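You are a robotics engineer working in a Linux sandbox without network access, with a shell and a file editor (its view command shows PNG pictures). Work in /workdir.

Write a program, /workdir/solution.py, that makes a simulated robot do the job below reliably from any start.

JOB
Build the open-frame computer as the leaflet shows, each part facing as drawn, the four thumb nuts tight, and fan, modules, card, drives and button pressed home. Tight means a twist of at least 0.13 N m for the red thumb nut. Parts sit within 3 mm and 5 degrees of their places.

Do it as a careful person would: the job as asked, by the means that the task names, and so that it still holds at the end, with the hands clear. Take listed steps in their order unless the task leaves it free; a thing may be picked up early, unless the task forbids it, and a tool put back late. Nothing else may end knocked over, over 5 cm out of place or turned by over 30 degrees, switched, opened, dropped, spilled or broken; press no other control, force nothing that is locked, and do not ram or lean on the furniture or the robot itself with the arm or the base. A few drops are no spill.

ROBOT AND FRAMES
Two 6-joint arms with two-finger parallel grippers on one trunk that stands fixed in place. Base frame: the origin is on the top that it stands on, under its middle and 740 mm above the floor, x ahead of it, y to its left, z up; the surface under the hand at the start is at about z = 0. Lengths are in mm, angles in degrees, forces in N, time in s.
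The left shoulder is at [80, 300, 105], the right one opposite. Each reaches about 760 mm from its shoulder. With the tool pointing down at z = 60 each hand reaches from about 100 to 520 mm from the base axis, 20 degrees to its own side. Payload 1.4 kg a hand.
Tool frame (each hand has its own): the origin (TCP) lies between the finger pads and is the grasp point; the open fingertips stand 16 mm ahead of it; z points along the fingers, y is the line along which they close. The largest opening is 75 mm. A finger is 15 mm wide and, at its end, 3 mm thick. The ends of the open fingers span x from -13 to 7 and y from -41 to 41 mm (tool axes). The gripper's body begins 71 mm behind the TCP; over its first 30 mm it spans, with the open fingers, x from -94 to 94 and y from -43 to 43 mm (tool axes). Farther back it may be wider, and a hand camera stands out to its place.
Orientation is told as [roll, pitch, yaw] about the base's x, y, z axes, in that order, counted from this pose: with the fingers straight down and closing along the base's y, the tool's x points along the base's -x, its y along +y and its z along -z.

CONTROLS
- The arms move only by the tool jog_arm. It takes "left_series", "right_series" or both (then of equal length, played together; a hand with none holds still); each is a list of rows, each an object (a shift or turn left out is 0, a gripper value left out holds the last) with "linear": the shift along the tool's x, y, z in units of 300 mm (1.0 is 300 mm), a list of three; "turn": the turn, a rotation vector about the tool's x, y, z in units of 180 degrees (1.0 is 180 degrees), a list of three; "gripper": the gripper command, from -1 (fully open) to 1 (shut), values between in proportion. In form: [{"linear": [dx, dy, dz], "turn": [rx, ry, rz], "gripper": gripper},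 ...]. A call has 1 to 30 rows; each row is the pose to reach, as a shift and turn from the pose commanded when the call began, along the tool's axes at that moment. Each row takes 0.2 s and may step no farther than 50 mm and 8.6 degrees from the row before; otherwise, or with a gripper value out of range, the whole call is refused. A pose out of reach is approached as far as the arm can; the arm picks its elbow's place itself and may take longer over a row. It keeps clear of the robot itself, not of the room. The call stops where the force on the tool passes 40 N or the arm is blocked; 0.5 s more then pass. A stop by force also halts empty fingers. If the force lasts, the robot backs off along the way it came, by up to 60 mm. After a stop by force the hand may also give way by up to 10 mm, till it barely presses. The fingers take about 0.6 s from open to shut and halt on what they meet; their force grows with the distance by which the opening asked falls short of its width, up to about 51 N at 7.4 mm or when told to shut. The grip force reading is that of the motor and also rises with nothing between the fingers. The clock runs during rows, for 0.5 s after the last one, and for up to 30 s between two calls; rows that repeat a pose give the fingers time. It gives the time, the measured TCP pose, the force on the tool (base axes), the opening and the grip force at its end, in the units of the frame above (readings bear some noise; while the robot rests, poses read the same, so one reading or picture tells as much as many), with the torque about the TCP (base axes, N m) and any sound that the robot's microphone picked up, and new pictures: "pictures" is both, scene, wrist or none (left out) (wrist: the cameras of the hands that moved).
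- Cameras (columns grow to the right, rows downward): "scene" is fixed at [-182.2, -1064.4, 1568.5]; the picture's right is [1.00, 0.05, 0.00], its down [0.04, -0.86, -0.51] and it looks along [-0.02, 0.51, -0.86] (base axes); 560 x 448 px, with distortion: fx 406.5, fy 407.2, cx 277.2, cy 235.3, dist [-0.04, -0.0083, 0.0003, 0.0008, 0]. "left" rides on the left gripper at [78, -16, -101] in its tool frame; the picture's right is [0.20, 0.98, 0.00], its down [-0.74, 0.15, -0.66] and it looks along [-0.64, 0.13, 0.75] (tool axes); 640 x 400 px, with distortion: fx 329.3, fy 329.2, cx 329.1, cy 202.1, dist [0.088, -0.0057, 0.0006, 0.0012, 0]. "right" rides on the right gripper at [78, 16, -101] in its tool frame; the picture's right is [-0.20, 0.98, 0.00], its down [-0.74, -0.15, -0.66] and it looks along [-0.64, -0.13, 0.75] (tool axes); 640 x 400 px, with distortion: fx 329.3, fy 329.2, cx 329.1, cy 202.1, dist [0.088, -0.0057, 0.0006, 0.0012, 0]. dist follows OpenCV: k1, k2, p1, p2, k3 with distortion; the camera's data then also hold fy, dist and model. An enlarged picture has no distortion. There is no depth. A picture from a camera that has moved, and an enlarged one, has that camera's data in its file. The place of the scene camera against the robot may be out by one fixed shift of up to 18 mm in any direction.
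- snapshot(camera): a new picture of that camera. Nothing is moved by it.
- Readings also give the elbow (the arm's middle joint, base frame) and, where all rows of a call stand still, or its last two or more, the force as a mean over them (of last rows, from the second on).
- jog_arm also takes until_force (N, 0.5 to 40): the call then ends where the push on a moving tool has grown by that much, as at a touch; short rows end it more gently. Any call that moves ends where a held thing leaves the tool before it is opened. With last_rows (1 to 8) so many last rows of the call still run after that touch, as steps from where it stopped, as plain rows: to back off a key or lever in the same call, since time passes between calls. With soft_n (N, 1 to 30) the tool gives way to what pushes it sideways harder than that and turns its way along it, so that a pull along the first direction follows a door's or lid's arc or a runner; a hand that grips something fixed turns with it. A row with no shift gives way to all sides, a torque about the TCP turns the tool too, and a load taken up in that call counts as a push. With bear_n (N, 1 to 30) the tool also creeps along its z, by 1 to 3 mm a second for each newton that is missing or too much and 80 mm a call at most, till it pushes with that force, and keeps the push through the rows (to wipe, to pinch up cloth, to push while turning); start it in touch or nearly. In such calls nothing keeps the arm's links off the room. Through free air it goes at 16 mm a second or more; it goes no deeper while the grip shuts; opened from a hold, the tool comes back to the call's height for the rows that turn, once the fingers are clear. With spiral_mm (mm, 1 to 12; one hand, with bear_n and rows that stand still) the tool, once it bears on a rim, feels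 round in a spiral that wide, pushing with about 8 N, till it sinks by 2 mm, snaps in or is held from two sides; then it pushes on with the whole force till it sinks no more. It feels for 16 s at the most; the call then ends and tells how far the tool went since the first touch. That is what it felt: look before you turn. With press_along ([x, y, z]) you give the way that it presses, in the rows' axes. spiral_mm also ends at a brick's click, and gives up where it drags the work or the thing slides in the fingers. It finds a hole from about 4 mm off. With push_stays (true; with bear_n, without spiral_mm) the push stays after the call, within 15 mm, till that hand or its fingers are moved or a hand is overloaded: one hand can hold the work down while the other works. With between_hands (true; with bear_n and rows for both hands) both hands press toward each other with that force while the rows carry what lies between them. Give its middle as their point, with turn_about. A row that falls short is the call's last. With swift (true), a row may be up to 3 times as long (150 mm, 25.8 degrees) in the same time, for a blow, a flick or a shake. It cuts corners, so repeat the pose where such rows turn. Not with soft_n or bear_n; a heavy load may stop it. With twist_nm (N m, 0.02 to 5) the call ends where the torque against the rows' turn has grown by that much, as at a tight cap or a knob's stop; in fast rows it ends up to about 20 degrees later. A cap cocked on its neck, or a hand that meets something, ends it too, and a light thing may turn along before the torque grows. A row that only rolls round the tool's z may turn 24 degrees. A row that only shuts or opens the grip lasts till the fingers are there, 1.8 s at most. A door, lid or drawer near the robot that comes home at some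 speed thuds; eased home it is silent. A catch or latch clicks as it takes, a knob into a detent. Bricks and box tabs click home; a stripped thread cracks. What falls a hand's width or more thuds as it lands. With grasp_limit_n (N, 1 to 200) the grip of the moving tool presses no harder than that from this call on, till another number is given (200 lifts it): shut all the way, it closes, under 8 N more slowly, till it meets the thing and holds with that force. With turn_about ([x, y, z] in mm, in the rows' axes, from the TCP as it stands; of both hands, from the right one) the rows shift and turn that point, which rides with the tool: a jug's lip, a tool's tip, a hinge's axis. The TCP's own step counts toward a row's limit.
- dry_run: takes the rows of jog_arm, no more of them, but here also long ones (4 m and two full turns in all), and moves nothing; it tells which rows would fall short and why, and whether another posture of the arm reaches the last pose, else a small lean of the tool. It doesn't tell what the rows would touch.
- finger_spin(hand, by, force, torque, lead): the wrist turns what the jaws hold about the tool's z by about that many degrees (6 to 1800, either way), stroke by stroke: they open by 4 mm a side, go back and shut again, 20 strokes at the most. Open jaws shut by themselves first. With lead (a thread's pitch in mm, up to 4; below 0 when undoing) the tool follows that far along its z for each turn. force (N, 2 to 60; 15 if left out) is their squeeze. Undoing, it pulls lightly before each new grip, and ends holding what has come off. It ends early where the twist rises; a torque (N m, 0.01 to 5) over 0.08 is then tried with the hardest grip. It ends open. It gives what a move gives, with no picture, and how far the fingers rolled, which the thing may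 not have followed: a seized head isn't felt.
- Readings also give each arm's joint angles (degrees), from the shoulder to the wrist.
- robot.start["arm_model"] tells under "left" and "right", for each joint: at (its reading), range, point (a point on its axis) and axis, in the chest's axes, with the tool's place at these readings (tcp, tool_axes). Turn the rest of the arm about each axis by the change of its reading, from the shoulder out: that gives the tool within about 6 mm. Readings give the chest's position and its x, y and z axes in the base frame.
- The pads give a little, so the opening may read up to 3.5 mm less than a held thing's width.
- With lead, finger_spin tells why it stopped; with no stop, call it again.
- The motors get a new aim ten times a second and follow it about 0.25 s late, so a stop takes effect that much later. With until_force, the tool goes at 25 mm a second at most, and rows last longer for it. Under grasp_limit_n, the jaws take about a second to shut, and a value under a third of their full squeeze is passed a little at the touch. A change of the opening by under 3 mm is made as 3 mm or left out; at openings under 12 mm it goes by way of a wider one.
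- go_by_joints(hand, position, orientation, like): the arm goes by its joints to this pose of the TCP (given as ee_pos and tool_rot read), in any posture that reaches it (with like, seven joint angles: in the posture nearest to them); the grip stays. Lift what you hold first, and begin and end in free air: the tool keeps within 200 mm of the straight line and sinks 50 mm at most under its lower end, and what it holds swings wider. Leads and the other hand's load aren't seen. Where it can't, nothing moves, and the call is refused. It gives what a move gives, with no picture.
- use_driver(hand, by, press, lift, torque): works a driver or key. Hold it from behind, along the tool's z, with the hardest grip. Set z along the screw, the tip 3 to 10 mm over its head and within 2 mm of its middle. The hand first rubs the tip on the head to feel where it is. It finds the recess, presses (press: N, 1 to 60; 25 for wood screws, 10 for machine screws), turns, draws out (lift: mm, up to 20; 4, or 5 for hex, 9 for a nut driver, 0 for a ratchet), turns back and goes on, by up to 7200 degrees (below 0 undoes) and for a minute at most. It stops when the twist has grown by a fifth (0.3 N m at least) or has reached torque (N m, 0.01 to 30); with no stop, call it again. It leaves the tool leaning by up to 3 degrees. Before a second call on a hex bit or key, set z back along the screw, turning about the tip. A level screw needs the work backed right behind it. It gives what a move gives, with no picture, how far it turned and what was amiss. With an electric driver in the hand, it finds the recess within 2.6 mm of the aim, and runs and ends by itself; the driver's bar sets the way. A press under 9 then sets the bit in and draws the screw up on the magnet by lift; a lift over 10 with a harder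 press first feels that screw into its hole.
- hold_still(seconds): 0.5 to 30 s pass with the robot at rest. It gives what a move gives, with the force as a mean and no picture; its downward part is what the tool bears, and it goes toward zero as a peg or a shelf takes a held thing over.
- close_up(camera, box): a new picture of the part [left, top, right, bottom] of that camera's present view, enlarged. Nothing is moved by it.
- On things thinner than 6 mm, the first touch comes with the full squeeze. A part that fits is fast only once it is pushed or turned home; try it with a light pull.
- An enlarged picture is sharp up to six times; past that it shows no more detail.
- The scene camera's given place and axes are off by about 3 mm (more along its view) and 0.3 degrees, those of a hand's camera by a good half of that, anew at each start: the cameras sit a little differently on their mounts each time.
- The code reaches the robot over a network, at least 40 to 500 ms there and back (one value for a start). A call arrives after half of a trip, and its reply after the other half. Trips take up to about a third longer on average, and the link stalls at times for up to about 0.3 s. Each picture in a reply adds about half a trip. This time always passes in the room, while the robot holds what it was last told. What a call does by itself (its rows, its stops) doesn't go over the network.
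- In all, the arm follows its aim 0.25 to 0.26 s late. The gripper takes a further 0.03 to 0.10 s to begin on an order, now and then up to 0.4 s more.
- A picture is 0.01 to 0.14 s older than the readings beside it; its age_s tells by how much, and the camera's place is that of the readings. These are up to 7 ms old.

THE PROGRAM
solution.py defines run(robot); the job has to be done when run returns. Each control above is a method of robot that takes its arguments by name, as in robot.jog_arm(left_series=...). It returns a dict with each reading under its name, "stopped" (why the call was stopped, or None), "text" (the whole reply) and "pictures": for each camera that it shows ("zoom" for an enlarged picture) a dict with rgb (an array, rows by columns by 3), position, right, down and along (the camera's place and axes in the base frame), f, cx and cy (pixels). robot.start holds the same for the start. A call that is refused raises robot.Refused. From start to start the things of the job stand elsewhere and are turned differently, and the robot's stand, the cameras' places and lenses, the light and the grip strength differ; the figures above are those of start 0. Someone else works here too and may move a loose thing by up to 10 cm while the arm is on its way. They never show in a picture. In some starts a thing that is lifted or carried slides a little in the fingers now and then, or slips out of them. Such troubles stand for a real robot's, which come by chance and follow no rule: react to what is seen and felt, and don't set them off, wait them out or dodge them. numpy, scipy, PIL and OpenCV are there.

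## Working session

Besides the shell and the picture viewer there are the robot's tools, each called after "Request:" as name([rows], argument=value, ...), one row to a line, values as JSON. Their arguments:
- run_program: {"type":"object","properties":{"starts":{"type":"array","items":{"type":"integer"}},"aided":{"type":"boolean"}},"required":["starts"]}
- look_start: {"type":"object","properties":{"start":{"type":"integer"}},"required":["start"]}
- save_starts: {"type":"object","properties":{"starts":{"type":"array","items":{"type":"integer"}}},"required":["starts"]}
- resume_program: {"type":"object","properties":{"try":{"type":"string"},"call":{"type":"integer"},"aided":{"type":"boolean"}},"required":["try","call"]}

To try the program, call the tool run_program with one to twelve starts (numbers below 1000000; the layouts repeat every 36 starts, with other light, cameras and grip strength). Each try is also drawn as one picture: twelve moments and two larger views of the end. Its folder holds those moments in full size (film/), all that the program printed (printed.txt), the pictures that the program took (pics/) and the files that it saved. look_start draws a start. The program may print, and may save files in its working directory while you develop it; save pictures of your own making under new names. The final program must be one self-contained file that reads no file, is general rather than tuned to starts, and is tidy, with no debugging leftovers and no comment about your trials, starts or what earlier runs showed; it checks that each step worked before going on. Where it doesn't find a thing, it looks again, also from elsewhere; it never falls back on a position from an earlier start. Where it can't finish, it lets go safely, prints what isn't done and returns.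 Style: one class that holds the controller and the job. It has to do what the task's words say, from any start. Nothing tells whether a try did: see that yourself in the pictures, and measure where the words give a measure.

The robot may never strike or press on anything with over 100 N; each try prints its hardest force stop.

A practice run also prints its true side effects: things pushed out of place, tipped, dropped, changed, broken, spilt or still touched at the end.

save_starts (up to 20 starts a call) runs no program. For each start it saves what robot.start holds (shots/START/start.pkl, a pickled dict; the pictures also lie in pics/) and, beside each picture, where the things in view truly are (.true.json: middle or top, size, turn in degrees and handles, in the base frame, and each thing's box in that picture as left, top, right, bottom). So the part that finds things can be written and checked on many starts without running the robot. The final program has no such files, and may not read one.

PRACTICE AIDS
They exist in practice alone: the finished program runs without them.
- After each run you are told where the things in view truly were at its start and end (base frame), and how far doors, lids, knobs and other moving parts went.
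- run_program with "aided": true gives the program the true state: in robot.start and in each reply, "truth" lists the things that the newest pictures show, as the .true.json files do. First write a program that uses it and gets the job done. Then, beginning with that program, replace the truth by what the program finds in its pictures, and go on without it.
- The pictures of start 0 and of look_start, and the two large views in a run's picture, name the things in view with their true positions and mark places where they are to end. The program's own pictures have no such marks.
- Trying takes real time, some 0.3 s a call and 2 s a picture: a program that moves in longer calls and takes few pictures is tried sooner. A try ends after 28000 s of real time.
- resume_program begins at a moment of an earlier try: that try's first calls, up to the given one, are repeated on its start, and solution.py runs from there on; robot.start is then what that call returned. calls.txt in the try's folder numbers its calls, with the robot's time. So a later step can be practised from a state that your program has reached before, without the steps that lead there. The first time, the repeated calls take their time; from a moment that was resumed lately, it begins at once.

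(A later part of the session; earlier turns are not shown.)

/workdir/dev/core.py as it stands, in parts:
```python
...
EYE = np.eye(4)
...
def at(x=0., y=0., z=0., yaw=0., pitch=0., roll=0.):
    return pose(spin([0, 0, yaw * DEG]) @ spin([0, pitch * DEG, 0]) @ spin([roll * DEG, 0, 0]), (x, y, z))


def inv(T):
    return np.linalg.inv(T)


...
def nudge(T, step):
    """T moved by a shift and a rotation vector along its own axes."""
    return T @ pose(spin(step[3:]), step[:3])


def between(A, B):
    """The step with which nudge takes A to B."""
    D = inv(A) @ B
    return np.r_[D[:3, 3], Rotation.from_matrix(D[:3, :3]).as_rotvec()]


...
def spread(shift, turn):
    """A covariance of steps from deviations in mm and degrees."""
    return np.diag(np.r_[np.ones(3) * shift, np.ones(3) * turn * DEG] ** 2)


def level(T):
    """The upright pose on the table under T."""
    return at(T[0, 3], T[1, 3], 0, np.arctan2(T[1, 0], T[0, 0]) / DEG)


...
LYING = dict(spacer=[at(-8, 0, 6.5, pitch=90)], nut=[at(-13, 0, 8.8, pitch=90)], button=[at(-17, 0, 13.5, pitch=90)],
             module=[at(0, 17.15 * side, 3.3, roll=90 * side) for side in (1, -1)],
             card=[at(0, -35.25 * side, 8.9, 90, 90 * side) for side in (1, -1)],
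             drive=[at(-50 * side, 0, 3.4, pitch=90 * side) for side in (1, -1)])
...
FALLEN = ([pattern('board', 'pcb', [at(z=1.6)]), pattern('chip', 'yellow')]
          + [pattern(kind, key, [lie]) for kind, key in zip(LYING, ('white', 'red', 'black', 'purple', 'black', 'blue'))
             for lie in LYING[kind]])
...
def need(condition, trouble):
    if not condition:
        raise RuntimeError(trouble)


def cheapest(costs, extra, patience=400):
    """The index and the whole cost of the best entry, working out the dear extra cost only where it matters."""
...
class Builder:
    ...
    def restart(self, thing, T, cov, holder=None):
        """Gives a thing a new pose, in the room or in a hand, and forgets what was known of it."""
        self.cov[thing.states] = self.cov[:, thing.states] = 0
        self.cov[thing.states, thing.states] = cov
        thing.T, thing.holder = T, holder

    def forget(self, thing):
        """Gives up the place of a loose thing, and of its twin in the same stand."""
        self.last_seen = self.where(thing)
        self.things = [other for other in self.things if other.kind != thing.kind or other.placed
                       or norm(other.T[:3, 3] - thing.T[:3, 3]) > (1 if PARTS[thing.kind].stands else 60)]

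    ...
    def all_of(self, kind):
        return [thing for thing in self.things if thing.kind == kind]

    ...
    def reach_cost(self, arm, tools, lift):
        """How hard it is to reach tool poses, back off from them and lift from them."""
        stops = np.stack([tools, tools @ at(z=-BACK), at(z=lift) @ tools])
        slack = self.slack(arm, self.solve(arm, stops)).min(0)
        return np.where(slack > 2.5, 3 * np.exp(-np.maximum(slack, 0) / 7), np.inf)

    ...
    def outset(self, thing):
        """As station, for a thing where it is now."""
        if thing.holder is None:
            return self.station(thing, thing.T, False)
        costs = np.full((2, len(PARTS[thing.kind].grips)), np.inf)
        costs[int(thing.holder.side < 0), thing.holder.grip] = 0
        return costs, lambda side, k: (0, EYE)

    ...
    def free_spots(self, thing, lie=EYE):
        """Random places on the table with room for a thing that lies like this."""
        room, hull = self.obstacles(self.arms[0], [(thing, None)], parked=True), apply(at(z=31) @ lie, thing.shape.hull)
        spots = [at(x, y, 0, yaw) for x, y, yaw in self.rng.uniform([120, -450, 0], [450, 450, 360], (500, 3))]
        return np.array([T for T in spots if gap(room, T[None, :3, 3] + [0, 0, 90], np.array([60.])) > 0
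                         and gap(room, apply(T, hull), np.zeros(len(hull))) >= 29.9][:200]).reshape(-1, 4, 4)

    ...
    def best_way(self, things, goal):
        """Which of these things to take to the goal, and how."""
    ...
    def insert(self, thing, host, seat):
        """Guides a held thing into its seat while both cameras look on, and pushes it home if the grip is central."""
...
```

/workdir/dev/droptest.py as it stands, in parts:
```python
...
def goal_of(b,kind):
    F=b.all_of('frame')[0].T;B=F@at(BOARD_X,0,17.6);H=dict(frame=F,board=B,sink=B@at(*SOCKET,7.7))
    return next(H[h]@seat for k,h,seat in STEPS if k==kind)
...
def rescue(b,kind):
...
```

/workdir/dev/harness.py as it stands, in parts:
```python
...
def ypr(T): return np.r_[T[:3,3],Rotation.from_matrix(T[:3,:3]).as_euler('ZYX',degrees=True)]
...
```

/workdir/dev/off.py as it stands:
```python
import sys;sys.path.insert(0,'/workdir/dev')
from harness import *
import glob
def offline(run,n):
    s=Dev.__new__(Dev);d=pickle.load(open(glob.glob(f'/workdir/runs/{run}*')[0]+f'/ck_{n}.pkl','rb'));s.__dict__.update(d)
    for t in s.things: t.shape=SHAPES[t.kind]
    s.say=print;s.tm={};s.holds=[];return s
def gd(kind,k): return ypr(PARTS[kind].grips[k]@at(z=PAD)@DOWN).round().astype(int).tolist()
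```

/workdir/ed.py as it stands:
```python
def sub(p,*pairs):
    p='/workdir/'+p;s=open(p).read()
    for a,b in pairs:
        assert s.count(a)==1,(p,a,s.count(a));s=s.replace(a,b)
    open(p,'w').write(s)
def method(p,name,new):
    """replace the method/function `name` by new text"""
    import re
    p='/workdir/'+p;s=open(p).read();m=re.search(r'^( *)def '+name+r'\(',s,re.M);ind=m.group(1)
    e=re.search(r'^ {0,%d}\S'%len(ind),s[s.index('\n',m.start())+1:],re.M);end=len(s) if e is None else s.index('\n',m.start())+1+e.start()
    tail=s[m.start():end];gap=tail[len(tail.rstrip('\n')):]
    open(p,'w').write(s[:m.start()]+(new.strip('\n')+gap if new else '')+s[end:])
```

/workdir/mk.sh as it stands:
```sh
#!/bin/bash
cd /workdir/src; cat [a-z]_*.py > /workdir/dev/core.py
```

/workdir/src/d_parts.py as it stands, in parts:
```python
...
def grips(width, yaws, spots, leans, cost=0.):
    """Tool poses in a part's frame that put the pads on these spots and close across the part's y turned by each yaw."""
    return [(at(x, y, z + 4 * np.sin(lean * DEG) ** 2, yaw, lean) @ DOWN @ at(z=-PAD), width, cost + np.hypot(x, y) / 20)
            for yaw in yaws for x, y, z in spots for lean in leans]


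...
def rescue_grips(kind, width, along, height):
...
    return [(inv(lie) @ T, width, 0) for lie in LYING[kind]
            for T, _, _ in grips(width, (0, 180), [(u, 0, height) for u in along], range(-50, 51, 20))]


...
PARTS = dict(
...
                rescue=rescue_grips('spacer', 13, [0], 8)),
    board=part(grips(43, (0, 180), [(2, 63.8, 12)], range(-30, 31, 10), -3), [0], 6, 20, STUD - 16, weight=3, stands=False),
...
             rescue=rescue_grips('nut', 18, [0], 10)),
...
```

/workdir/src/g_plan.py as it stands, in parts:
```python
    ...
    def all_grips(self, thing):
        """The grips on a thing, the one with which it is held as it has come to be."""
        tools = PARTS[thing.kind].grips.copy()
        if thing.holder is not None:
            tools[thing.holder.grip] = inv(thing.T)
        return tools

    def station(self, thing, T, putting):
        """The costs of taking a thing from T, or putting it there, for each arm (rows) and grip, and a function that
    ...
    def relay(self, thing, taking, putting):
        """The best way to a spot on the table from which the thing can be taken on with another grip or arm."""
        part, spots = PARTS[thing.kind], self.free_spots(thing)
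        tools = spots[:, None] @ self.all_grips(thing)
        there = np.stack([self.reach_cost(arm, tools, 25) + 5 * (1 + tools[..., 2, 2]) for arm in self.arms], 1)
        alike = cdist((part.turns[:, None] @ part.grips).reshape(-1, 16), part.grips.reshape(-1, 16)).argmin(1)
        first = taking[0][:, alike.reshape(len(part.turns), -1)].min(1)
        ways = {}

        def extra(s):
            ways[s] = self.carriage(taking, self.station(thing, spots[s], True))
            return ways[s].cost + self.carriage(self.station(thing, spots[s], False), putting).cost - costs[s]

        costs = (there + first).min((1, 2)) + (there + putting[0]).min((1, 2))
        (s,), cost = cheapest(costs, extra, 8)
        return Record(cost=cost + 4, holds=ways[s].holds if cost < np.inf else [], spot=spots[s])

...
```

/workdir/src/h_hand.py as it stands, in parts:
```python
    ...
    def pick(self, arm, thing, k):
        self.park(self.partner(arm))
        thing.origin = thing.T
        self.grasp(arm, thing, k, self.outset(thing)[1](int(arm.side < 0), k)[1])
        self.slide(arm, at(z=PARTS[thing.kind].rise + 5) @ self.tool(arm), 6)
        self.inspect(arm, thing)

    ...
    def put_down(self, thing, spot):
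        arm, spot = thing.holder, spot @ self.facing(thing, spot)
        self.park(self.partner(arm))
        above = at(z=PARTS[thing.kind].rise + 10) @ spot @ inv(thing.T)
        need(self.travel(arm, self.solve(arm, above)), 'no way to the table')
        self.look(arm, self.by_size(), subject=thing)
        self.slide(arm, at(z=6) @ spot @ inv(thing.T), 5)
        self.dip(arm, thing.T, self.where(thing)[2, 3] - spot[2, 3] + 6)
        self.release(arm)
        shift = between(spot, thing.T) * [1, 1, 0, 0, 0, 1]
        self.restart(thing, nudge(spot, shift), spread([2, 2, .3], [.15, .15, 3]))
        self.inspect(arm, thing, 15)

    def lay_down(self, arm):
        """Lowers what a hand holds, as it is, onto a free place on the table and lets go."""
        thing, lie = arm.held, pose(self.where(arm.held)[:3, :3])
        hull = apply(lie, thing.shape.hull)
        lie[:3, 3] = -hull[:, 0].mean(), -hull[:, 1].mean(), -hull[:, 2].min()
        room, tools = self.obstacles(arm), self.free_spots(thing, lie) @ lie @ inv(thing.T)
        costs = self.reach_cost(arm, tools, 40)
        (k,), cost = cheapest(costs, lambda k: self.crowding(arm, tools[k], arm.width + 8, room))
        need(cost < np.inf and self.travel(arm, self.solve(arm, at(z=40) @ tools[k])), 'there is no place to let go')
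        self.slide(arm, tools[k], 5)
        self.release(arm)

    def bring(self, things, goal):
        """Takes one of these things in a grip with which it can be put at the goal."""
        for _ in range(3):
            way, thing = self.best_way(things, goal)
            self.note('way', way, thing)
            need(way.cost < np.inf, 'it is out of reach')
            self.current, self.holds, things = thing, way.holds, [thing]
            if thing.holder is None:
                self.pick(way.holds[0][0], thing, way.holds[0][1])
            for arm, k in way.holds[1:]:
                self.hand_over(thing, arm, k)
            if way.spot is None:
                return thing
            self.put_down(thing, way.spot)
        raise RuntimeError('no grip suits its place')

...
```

```bash
cd /workdir && python - <<'E'
from ed import *
sub('src/d_parts.py',("""    return [(inv(lie) @ T, width, 0) for lie in LYING[kind]
            for T, _, _ in grips(width, (0, 180), [(u, 0, height) for u in along], range(-50, 51, 20))]""",
"""    spots, leans = [(u, 0, height) for u in along], range(-60, 61, 5 * len(along))
    return [(inv(lie) @ T, width, 0) for lie in LYING[kind] for T, _, _ in grips(width, (0, 180), spots, leans)]"""))
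E
./mk.sh; cat > /tmp/t3.py <<'E'
import sys;sys.path.insert(0,'/workdir/dev')
from droptest import *
from off import *
s=offline('042_start69',365);s.note=lambda *a:None
for kind in ('spacer','nut','button'):
    for lie in LYING[kind]:
        for trial in range(5):
            th=[t for t in s.all_of(kind)][0];old=th.T;S=s.free_spots(th,lie)[0];th.T=S@lie;t0=time.time();pl=th.placed;th.placed=False
            way,_=s.best_way([th],goal_of(s,kind));tk=s.outset(th);P=PARTS[kind]
            ok=[(side,gd(kind,k)[3:5]) for k in np.flatnonzero(P.rescue) for side in (0,1) if tk[0][side,k]<99 and tk[1](side,k)[0]<99 and P.grips[k][2,2]<-.3]
            print(kind,ypr(S)[[0,1,3]].round(),round(float(way.cost),1),[(a.name,gd(kind,k),bool(PARTS[kind].rescue[k])) for a,k in getattr(way,'holds',[])] if way.cost<1e3 else ok,getattr(way,'spot',None) is not None,round(time.time()-t0,1));th.T=old;th.placed=pl
E
python /tmp/t3.py
```

```text
spacer [ 354. -358.  137.] inf [(1, [180, 45]), (1, [180, 50]), (1, [180, 55]), (1, [180, 60]), (1, [180, 65]), (1, [180, 70])] False 14.9
spacer [ 300. -198. -151.] inf [(1, [180, 45]), (1, [180, 50]), (1, [180, 55]), (1, [180, 60]), (1, [180, 65]), (1, [180, 70])] False 12.7
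spacer [ 201. -274.   -1.] inf [] False 12.5
spacer [ 316. -155.  116.] inf [(0, [180, 55]), (0, [180, 60]), (1, [180, 60]), (0, [180, 65]), (1, [180, 65]), (0, [180, 70]), (1, [180, 70])] False 15.1
spacer [ 393. -125.   23.] inf [] False 9.4
nut [ 420. -100.   32.] inf [] False 6.2
nut [ 440. -254.  147.] 27.5 [('right', [-3, 0, 13, 180, 45, 0], True)] True 7.4
nut [ 406. -363.  -54.] inf [] False 8.5
nut [138. 159.  29.] inf [(0, [180, 65]), (0, [180, 70])] False 8.3
nut [ 436. -282. -130.] 27.9 [('right', [-3, 0, 13, 180, 45, 0], True)] True 10.0
button [ 273. -242.  102.] 32.3 [('left', [-3, 0, 17, 180, 40, 0], True)] True 30.7
button [ 301. -193.  162.] 23.1 [('right', [-2, 0, 17, 180, 45, 0], True)] True 18.9
button [ 341. -244.  135.] 31.3 [('right', [-2, 0, 17, 180, 45, 0], True)] True 13.0
button [ 301. -427.   42.] 29.8 [('right', [-2, 0, 17, 0, -50, 0], True)] True 13.8
button [ 326. -418.   30.] 68.6 [('right', [0, 0, 24, -15, -60, 0], False)] False 12.5
```

```bash
cd /workdir && python - <<'E'
from ed import *
sub('src/g_plan.py',
("""another grip or arm.\"\"\"
        part, spots = PARTS[thing.kind], self.free_spots(thing)
        tools = spots[:, None] @ self.all_grips(thing)
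""","""another grip or arm.
        What has fallen over is set down at a slant from which it rights itself.\"\"\"
        part, spots = PARTS[thing.kind], self.free_spots(thing)
        slanted = spots @ (at(z=2, pitch=18) if part.rescue[taking[0].min(0).argmin()] else EYE)
        tools = slanted[:, None] @ self.all_grips(thing)
"""),
("self.station(thing, spots[s], True))","self.station(thing, slanted[s], True))"),
("spot=spots[s])","spot=slanted[s])"))
sub('src/h_hand.py',
("""        shift = between(spot, thing.T) * [1, 1, 0, 0, 0, 1]
        self.restart(thing, nudge(spot, shift), spread([2, 2, .3], [.15, .15, 3]))
""","""        self.restart(thing, level(thing.T), spread([2, 2, .3], [.15, .15, 3]))
"""))
E
./mk.sh; python /tmp/t3.py
```

```text
spacer [ 354. -358.  137.] 20.1 [('right', [-4, 0, 8, 180, 45, 0], True)] True 10.8
spacer [ 300. -198. -151.] 19.7 [('right', [-3, 0, 8, 180, 50, 0], True)] True 13.4
spacer [ 201. -274.   -1.] inf [] False 11.0
spacer [ 316. -155.  116.] inf [(0, [180, 55]), (0, [180, 60]), (1, [180, 60]), (0, [180, 65]), (1, [180, 65]), (0, [180, 70]), (1, [180, 70])] False 12.1
spacer [ 393. -125.   23.] inf [] False 10.9
nut [ 420. -100.   32.] inf [] False 8.1
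nut [ 440. -254.  147.] 18.2 [('right', [-3, 0, 13, 180, 45, 0], True)] True 7.0
nut [ 406. -363.  -54.] inf [] False 8.5
nut [138. 159.  29.] inf [(0, [180, 65]), (0, [180, 70])] False 8.4
nut [ 436. -282. -130.] 17.9 [('right', [-3, 0, 13, 180, 50, 0], True)] True 7.3
button [ 273. -242.  102.] 17.9 [('left', [-2, 0, 17, 180, 50, 0], True)] True 24.8
button [ 301. -193.  162.] 17.8 [('right', [-2, 0, 17, 180, 50, 0], True)] True 20.2
button [ 341. -244.  135.] 17.9 [('right', [-2, 0, 17, 180, 55, 0], True)] True 23.6
button [ 301. -427.   42.] 18.5 [('right', [-1, 0, 17, 0, -65, 0], True)] True 19.7
button [ 326. -418.   30.] 19.6 [('right', [-1, 0, 17, 0, -65, 0], True)] True 19.2
```

```bash
cd /workdir && python - <<'E'
from ed import *
sub('src/h_hand.py',
("""            need(way.cost < np.inf, 'it is out of reach')
            self.current,""","""            if way.cost == np.inf and thing.holder is None:
                self.move_aside(thing)
            need(way.cost < np.inf, 'it is out of reach')
            self.current,"""),
("""    def bring(self, things, goal):""","""    def move_aside(self, thing):
        \"\"\"Lays a thing that has fallen awkwardly down elsewhere, if it can be taken at all. It is then sought anew.\"\"\"
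        costs, crowded = self.outset(thing)
        (side, k), cost = cheapest(costs, lambda *hold: crowded(*hold)[0])
        if cost < np.inf and thing.T[2, 2] < .7:
            self.pick(self.arms[side], thing, k)
            self.lay_down(self.arms[side])
        self.forget(thing)

    def bring(self, things, goal):"""),
("        costs = self.reach_cost(arm, tools, 40)\n","        costs = self.reach_cost(arm, tools, 40) + self.rng.uniform(0, 5, len(tools))\n"))
E
./mk.sh; python final.py; cat solution.py
```

```text
unused: []
undefined: []
2170 lines; 13 over 130; 84 over 120; max 145
import sys; sys.path.insert(0,'/workdir/dev')
from droptest import *
def run(robot):
    b=Dev(robot);seed=int(abs(robot.start['left_ee_pos'][0]*10+robot.start['right_ee_pos'][1]*10))
    main(b,[('card',None,10),('drive',None,10),('module',None,10),('sink',1,10),('spacer',None,35),('nut',1,35),('button',None,30),('board',1,5)],seed)
```

```bash
cd /workdir; cat solution.py; ls; wc -l src/*.py; cat dev/droptest.py; cat mk.sh
```

```text
import sys; sys.path.insert(0,'/workdir/dev')
from droptest import *
def run(robot):
    b=Dev(robot);seed=int(abs(robot.start['left_ee_pos'][0]*10+robot.start['right_ee_pos'][1]*10))
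    main(b,[('card',None,10),('drive',None,10),('module',None,10),('sink',1,10),('spacer',None,35),('nut',1,35),('button',None,30),('board',1,5)],seed)
cal.py
cal2.py
cal2_models.py
cl.py
colours.py
det0.py
det1.py
dev
ed.py
feas.py
final.py
ho.py
jl.py
k0.py
lagfit.py
last.sh
mk.sh
mont.py
pics
rect.py
runs
sc.py
scale.py
scores.py
see.py
shots
show.py
solution.py
src
start0
summ.py
tab.py
unreach.py
   150 src/a_geom.py
   205 src/b_shapes.py
   181 src/c_vision.py
   128 src/c_wspot.py
   120 src/d_parts.py
   545 src/e_ctrl.py
   239 src/f_find.py
   146 src/g_plan.py
   288 src/h_hand.py
    80 src/i_nuts.py
    90 src/j_job.py
     2 src/z_dev.py
  2174 total
import sys;sys.path.insert(0,'/workdir/dev')
from harness import *
def goal_of(b,kind):
    F=b.all_of('frame')[0].T;B=F@at(BOARD_X,0,17.6);H=dict(frame=F,board=B,sink=B@at(*SOCKET,7.7))
    return next(H[h]@seat for k,h,seat in STEPS if k==kind)
def truth(b,kind): return [(t['centre'],t['yaw'],t.get('tilt')) for t in b.robot.truth or [] if t['name'] in NAMES and NAMES[t['name']][0]==kind]
def drop(b,kind,rng,where=None,tilt=25):
    goal=goal_of(b,kind);way,thing=b.best_way([t for t in b.all_of(kind) if not getattr(t,'tested',0)],goal);arm,k=way.holds[0];b.current=thing;b.holds=way.holds
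    b.pick(arm,thing,k);R=pose(b.where(thing)[:3,:3])
    spots=b.free_spots(thing) if where is None else [b.all_of('frame')[0].T@at(*rng.uniform([-110,-50],[20,50])) for _ in range(100)]
    for S in spots:
        T=at(S[0,3],S[1,3],S[2,3]+rng.uniform(55,110),rng.uniform(-40,40),*rng.uniform(-tilt,tilt,2))@R@inv(thing.T);q=b.solve(arm,T)
        if b.slack(arm,q)>8 and S[0,3]>200 and b.clearance(arm,q,arm.width,b.obstacles(arm),b.load(arm))[0]>15 and b.travel(arm,q): break
    else: b.say('no drop place')
    b.say('DROP',kind,ypr(b.where(thing)).round())
    try: b.set_fingers(arm,OPEN);b.set_fingers(arm,0)
    except RuntimeError as e: b.say(e)
    if arm.held is not None:
        try: b.lose(arm)
        except RuntimeError: pass
def rescue(b,kind):
    known=b.all_of(kind);goal=goal_of(b,kind);b.holds=[]
    for attempt in range(4):
        try:
            b.recover();b.search([kind]);new=[t for t in b.all_of(kind) if not any(t is o for o in known)]
            b.say('SEARCHED',kind,[ypr(b.where(t)).round(1) for t in new],'TRUE',truth(b,kind))
            if not new: b.say('RESULT',kind,'not found');return
            held=[t for t in new if t.holder is not None]
            thing=b.bring(held or [min(new,key=lambda t:norm(t.T[:2,3]-b.last_seen[:2,3]))],goal);thing.tested=1
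            b.say('RESULT',kind,'OK',attempt,thing.holder.name,thing.holder.width);b.inspect(thing.holder,thing);b.say('TRUE',truth(b,kind),ypr(b.where(thing)).round())
            b.lay_down(thing.holder) if not PARTS[kind].stands else b.put_down(thing,b.free_spots(thing)[np.argmin(b.reach_cost(thing.holder,b.free_spots(thing)@inv(thing.T),25))]) if 0 else b.lay_down(thing.holder)
            return
        except RuntimeError as e: b.say('  trouble',kind,e)
    b.say('RESULT',kind,'FAILED')
    for arm in b.arms:
        if arm.held is not None:
            try: b.lay_down(arm)
            except RuntimeError as e: b.say(e);arm.held.T=b.where(arm.held);arm.held.holder=None;arm.held=None;b.set_fingers(arm,OPEN)
def main(b,plan,seed):
    rng=np.random.default_rng(seed)
    try:
        if not b.things: b.begin();b.checkpoint('survey')
        for kind,where,tilt in plan:
            try: drop(b,kind,rng,where,tilt)
            except RuntimeError as e: b.say('could not drop',kind,e);b.recover();continue
            b.checkpoint('dropped '+kind);rescue(b,kind);b.checkpoint('rescued '+kind)
        b.finish()
    except Exception:
        import traceback;traceback.print_exc(file=sys.stdout)
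    finally: b.dump()
#!/bin/bash
cd /workdir/src; cat [a-z]_*.py > /workdir/dev/core.py
```

```bash
cd /workdir; cat src/a_geom.py | head -150; cat src/d_parts.py
```

```text
"""Builds the open-frame computer.

Every part has a small solid model. The hand cameras fit these models to their pictures, and a Kalman
filter turns the fits into the places of the parts and the errors of the arms' readings. Moves are planned
in joint space against the same models. Lengths are in mm, joint angles in degrees.
"""
import functools
import itertools
from collections import Counter
from types import SimpleNamespace as Record

import cv2
import numpy as np
from scipy.linalg import block_diag
from scipy.ndimage import distance_transform_edt
from scipy.spatial.distance import cdist
from scipy.spatial.transform import Rotation

# ---------------------------------------------------------------- rigid motions

DEG = np.pi / 180
EYE = np.eye(4)


def pose(R=np.eye(3), p=(0, 0, 0)):
    T = np.eye(4)
    T[:3, :3], T[:3, 3] = R, p
    return T


def spin(vector):
    return cv2.Rodrigues(np.array(vector, float))[0]


def at(x=0., y=0., z=0., yaw=0., pitch=0., roll=0.):
    return pose(spin([0, 0, yaw * DEG]) @ spin([0, pitch * DEG, 0]) @ spin([roll * DEG, 0, 0]), (x, y, z))


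def inv(T):
    return np.linalg.inv(T)


def apply(T, points):
    shift = T[..., :3, 3]
    return np.asarray(points, float) @ np.swapaxes(T[..., :3, :3], -1, -2) + (shift if T.ndim == 2 else shift[:, None])


def nudge(T, step):
    """T moved by a shift and a rotation vector along its own axes."""
    return T @ pose(spin(step[3:]), step[:3])


def between(A, B):
    """The step with which nudge takes A to B."""
    D = inv(A) @ B
    return np.r_[D[:3, 3], Rotation.from_matrix(D[:3, :3]).as_rotvec()]


def adjoint(T):
    """Carries a small step given in the frame T over to the frame that T is given in."""
    A = np.kron(np.eye(2), T[:3, :3])
    A[:3, 3:] = np.cross(T[:3, 3], T[:3, :3].T).T
    return A


def spread(shift, turn):
    """A covariance of steps from deviations in mm and degrees."""
    return np.diag(np.r_[np.ones(3) * shift, np.ones(3) * turn * DEG] ** 2)


def level(T):
    """The upright pose on the table under T."""
    return at(T[0, 3], T[1, 3], 0, np.arctan2(T[1, 0], T[0, 0]) / DEG)


def norm(v):
    return np.linalg.norm(v, axis=-1)


# ---------------------------------------------------------------- the arm

DOWN = at(pitch=180)
LINKS = [((0, 0, 0), 2), ((20, 0, 0), 1), ((0, 0, 264), 1), ((245, 0, 60), 1), ((74, 0, 0), 2), ((0, 0, 0), 0)]
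FLANGE = at(166.3, 0, -44, pitch=90)
LOW = np.array([-140, -80, -64, -88, -88, -118.])
HIGH = np.array([140, 118, 85, 88, 88, 118.])
FRICTION = np.array([[-.4, 0, 0, -.55, -.68, -.76], [.4, 0, 0, .55, .68, .76]])
FRICTION_BY_LOAD = np.array([[0, -1.3, -1.25, -2.4, -2, -2], [0, .93, .9, 1.8, 2, 2]])
SCATTER = np.array([.1, .3, .45, .2, .1, .1])
STIFFNESS = np.array([80, 80, 80, 10, 10, 10]) * 1000 * DEG
FINGER = [(-71, -94, 7, 2, 28), (-52, -67.5, 5.1, 3.8, 25.1), (-10.4, -28.5, 5.35, .67, 7.6), (15, -6.3, 5.7, 0, 2.93),
          (16, -3, 4, 0, 2)]
OPEN = 75.


def chain(base, q):
    """The frames of the six links and of the tool, for any number of postures."""
    q = np.asarray(q, float) * DEG
    T, frames = base, []
    for joint, (offset, axis) in enumerate(LINKS):
        link = np.tile(pose(p=offset), q.shape[:-1] + (1, 1))
        a, b = (axis + 1) % 3, (axis + 2) % 3
        link[..., a, a] = link[..., b, b] = np.cos(q[..., joint])
        link[..., b, a] = np.sin(q[..., joint])
        link[..., a, b] = -link[..., b, a]
        T = T @ link
        frames.append(T)
    return np.stack(frames + [T @ FLANGE], -3)


def posture(base, tool):
    """The joint angles for tool poses; NaN where they are too far."""
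    T = inv(base) @ tool @ inv(FLANGE)
    x, y, z = np.moveaxis(T[..., :3, 3], -1, 0)
    swing = np.arctan2(y, x)
    c, s = np.cos(swing)[..., None], np.sin(swing)[..., None]
    out, across = c * T[..., 0, :3] + s * T[..., 1, :3], c * T[..., 1, :3] - s * T[..., 0, :3]
    pitch = np.arctan2(-T[..., 2, 0], out[..., 0])
    pitch = np.where(pitch < -2, pitch + 2 * np.pi, pitch)
    r, h = np.hypot(x, y) - 20 - 74 * np.cos(pitch), z + 74 * np.sin(pitch)
    d, upper, fore = np.hypot(r, h), 264, np.hypot(245, 60)
    with np.errstate(invalid='ignore'):
        shoulder = np.pi / 2 - np.arctan2(h, r) - np.arccos((upper ** 2 + d * d - fore ** 2) / (2 * upper * d))
        elbow = np.pi / 2 + np.arctan2(60, 245) - np.arccos((upper ** 2 + fore ** 2 - d * d) / (2 * upper * fore))
    return np.stack([swing, shoulder, elbow, pitch - shoulder - elbow, np.arcsin(np.clip(across[..., 0], -1, 1)),
                     np.arctan2(-across[..., 2], across[..., 1])], -1) / DEG


def jacobian(frames, T):
    """The step of the frame T, riding on the tool, for a degree of each joint."""
    axes = np.array([frames[j][:3, axis] for j, (_, axis) in enumerate(LINKS)]) * DEG
    return np.c_[np.cross(axes, T[:3, 3] - frames[:6, :3, 3]) @ T[:3, :3], axes @ T[:3, :3]].T


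def hand_balls(width, side):
    """Balls (x, y, z, radius) that fill the fingers, the gripper and its camera."""
    balls = []
    for z in (14.5, 10, 4, -3, -11, -21, -34, -49, -64):
        back, front, thick = (np.interp(z, [f[0] for f in FINGER], [f[k] for f in FINGER]) for k in (1, 2, 4))
        r = thick / 2
        for x in np.linspace(back + r, front - r, 4):
            balls += [(x, sign * (width / 2 + r), z, r * (1 if z > -15 else 1.15)) for sign in (-1, 1)]
    balls += [(x, y, -88, 23) for x in (-74, -44, -14) for y in (-36, 0, 36)]
    balls += [(-44, 0, -120, 40), (-44, 0, -160, 42), (30, -8 * side, -118, 14), (78, -16 * side, -103, 25)]
    return np.array(balls)


ARM_BALLS = ([(1, (0, 0, z), 46) for z in (0, 70, 135, 200, 264)] + [(2, (x, 0, 60), 42) for x in (60, 120, 180, 245)]
             + [(3, (37, 0, 0), 40), (3, (74, 0, 55), 42)])

# ---------------------------------------------------------------- how each part is handled

PAD = 9.
BACK = 40.
NUT_OPENING = 29.
LONGEST_STROKE = 204
PITCH = .7
TIGHT = .28
ANY_YAW = range(0, 360, 15)
SQUARE = range(0, 360, 90)
LEANS = range(-60, 61, 10)
SKEWS = np.array([0, 4, -4, 8, -8, 12, -12])


def grips(width, yaws, spots, leans, cost=0.):
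    """Tool poses in a part's frame that put the pads on these spots and close across the part's y turned by each yaw."""
    return [(at(x, y, z + 4 * np.sin(lean * DEG) ** 2, yaw, lean) @ DOWN @ at(z=-PAD), width, cost + np.hypot(x, y) / 20)
            for yaw in yaws for x, y, z in spots for lean in leans]


def slab_grips(width, yaw, along, heights):
    """Grips on the faces of an upright slab, from above, from its ends and from below."""
    spots = [(u, heights[-1], range(-70, 71, 10)) for u in along] + [(u, heights[0], range(140, 221, 20)) for u in along[::2]]
    spots += [(u, z, np.sign(u) * np.arange(30, 131, 20)) for u in (along[0], along[-1]) for z in heights[1:-1]]
    return [(at(yaw=yaw) @ at(u, 0, z, 0, lean) @ at(yaw=flip) @ DOWN @ at(z=-PAD), width, abs(u) / 20)
            for u, z, leans in spots for lean in leans for flip in (0, 180)]


def rescue_grips(kind, width, along, height):
    """Grips with the fingertips across a part that has fallen over."""
    spots, leans = [(u, 0, height) for u in along], range(-60, 61, 5 * len(along))
    return [(inv(lie) @ T, width, 0) for lie in LYING[kind] for T, _, _ in grips(width, (0, 180), spots, leans)]


def part(usual, turns, play, rise, mouth, rest=0., push=4., weight=0., stands=True, yields=None, rescue=()):
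    """turns: the yaws that look alike; play: room beside each finger; rise: the lift that frees it; mouth and rest: its
    height over its seat when it starts to go in and when it lies there loose; push: the force that seats it;
    stands: whether it can be put down on the table; yields: the axis about which fingers that come askew turn it."""
    tools, widths, costs = map(np.array, zip(*usual, *rescue))
    pads, skews = (tools @ at(z=PAD))[:, :3, 3], [at(**{yields: angle}) for angle in SKEWS] if yields else [EYE]
    askew = np.array([[pose(p=pad) @ skew @ pose(p=-pad) @ tool for skew in skews] for pad, tool in zip(pads, tools)])
    return Record(grips=tools, askew=askew, widths=widths, costs=costs, aside=(norm(pads[:, :2]) > 13) & (push > 20),
                  turns=np.array([at(yaw=yaw) for yaw in turns]), round=len(turns) > 4, play=play, rise=rise, mouth=mouth,
                  rest=rest, push=push, snaps=push > 20, weight=weight, stands=stands,
                  rescue=np.arange(len(tools)) >= len(usual))


PARTS = dict(
    spacer=part(grips(13, ANY_YAW, [(0, 0, 11)], LEANS), ANY_YAW, 8, STUD, STUD,
                rescue=rescue_grips('spacer', 13, [0], 8)),
    board=part(grips(43, (0, 180), [(2, 63.8, 12)], range(-30, 31, 10), -3), [0], 6, 20, STUD - 16, weight=3, stands=False),
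    nut=part(grips(18, ANY_YAW, [(0, 0, 14.5)], LEANS), ANY_YAW, 8, 13, 12.4, 5,
             rescue=rescue_grips('nut', 18, [0], 10)),
    chip=part(grips(32, SQUARE, [(0, 0, 8.5)], range(-25, 26, 5)), [0], 8, 10, 2.7, push=2, stands=False),
    sink=part(grips(56, (0, 180), [(0, 0, 22)], LEANS) + grips(55, (90, 270), [(0, 0, 23)], LEANS, .5), (0, 180), 8, 15, 15,
              weight=1.5, yields='yaw'),
    fan=part([(at(yaw=yaw) @ T, width, cost) for yaw in SQUARE for T, width, cost in
              grips(56, [0], [(0, 0, 10), (-16, 0, 10), (16, 0, 10)], range(-45, 46, 5))],
             SQUARE, 8, 12, 5.4, 1.5, 26, .4, yields='yaw'),
    module=part(slab_grips(6.6, 0, range(-54, 55, 18), (17, 22, 26)), [0], 7, 14, 7.2, 5.5, 30, .3, False, 'roll',
                rescue_grips('module', 33.7, (-25, 0, 25), 7.5)),
    card=part(slab_grips(18, 90, range(-54, 55, 18), (26, 42, 58)), [0], 9, 18, 10, 5.4, 30, 2.2, False, 'pitch',
              rescue_grips('card', 70.5, (-10, 10), 9)),
    button=part(grips(27, ANY_YAW, [(0, 0, 21.5)], LEANS), ANY_YAW, 8, 14, 13.2, 1.2, 28,
                rescue=rescue_grips('button', 27, [0], 14)),
    drive=part(slab_grips(6.8, 90, range(-24, 25, 12), (18, 40, 64, 88)), [0], 7, 26, 24, 5, 30, .7, False, 'pitch',
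               rescue_grips('drive', 70, (-12, 0, 12), 7.5)),
)

STEPS = ([('spacer', 'frame', at(BOARD_X + x, y)) for x, y in HOLES] + [('board', 'frame', at(BOARD_X, 0, 17.6))]
         + [('nut', 'board', at(*hole)) for hole in HOLES[:2]]
         + [('chip', 'board', at(*SOCKET, 3)), ('sink', 'board', at(*SOCKET, 7.7))]
         + [('nut', 'board', at(*post, 13.7)) for post in POSTS] + [('fan', 'sink', at(z=29.6))]
         + [('module', 'board', at(*slot)) for slot in SLOTS] + [('card', 'board', at(*CARD_SLOT))]
         + [('button', 'frame', at(*RING, 3))] + [('drive', 'frame', at(*bay)) for bay in BAYS[::-1]])
KIT = Counter(['frame'] + [kind for kind, _, _ in STEPS])


def mouth_height(kind, seat):
    """How high over its seat a part starts to go in; two of the studs are short."""
    return PARTS[kind].mouth - 4 * (kind == 'spacer' and (seat[0, 3] - BOARD_X) * seat[1, 3] < 0)


def need(condition, trouble):
    if not condition:
        raise RuntimeError(trouble)


def cheapest(costs, extra, patience=400):
    """The index and the whole cost of the best entry, working out the dear extra cost only where it matters."""
    best = np.unravel_index(0, costs.shape), np.inf
    for flat in np.argsort(costs, None)[:patience]:
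        k = np.unravel_index(flat, costs.shape)
        if costs[k] + .3 >= best[1]:
            break
        best = min(best, (k, costs[k] + extra(*k)), key=lambda entry: entry[1])
    return best


def gap(room, centres, radii):
    """The narrowest gap between balls and the boxes and balls of a room, up to 30 mm."""
    least, middle = min(30, (cdist(centres, room.centres) - radii[:, None] - room.radii).min()), centres.mean(0)
    near = (norm(np.maximum(np.abs(middle @ room.turns + room.shifts) - room.halves, 0))
            < (norm(centres - middle) + radii).max() + least)
    outside = np.abs(centres @ room.turns[near] + room.shifts[near, None]) - room.halves[near, None]
    return (norm(np.maximum(outside, 0)) + np.minimum(outside.max(-1), 0) - radii).min(initial=least)


@functools.cache
def hand_gaps(kind):
    """The gap between the hands when the left holds a part with one grip (rows) and the right with another."""
    part = PARTS[kind]
    balls = hand_balls(0, 1)
    telling = (balls[:, 3] > 13) | np.isin(balls[:, 2], (14.5, -3, -21, -49))
    left, right = (np.array([apply(T, hand_balls(width, side)[telling, :3]) for T, width in zip(part.grips, part.widths)])
                   for side in (1, -1))
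    radii = balls[telling, 3] + np.clip(-balls[telling, 2] / 8, 0, 12)
    return np.array([(cdist(right.reshape(-1, 3), hand).reshape(len(right), len(radii), -1) - radii - radii[:, None]).min((1, 2))
                     for hand in left])
```

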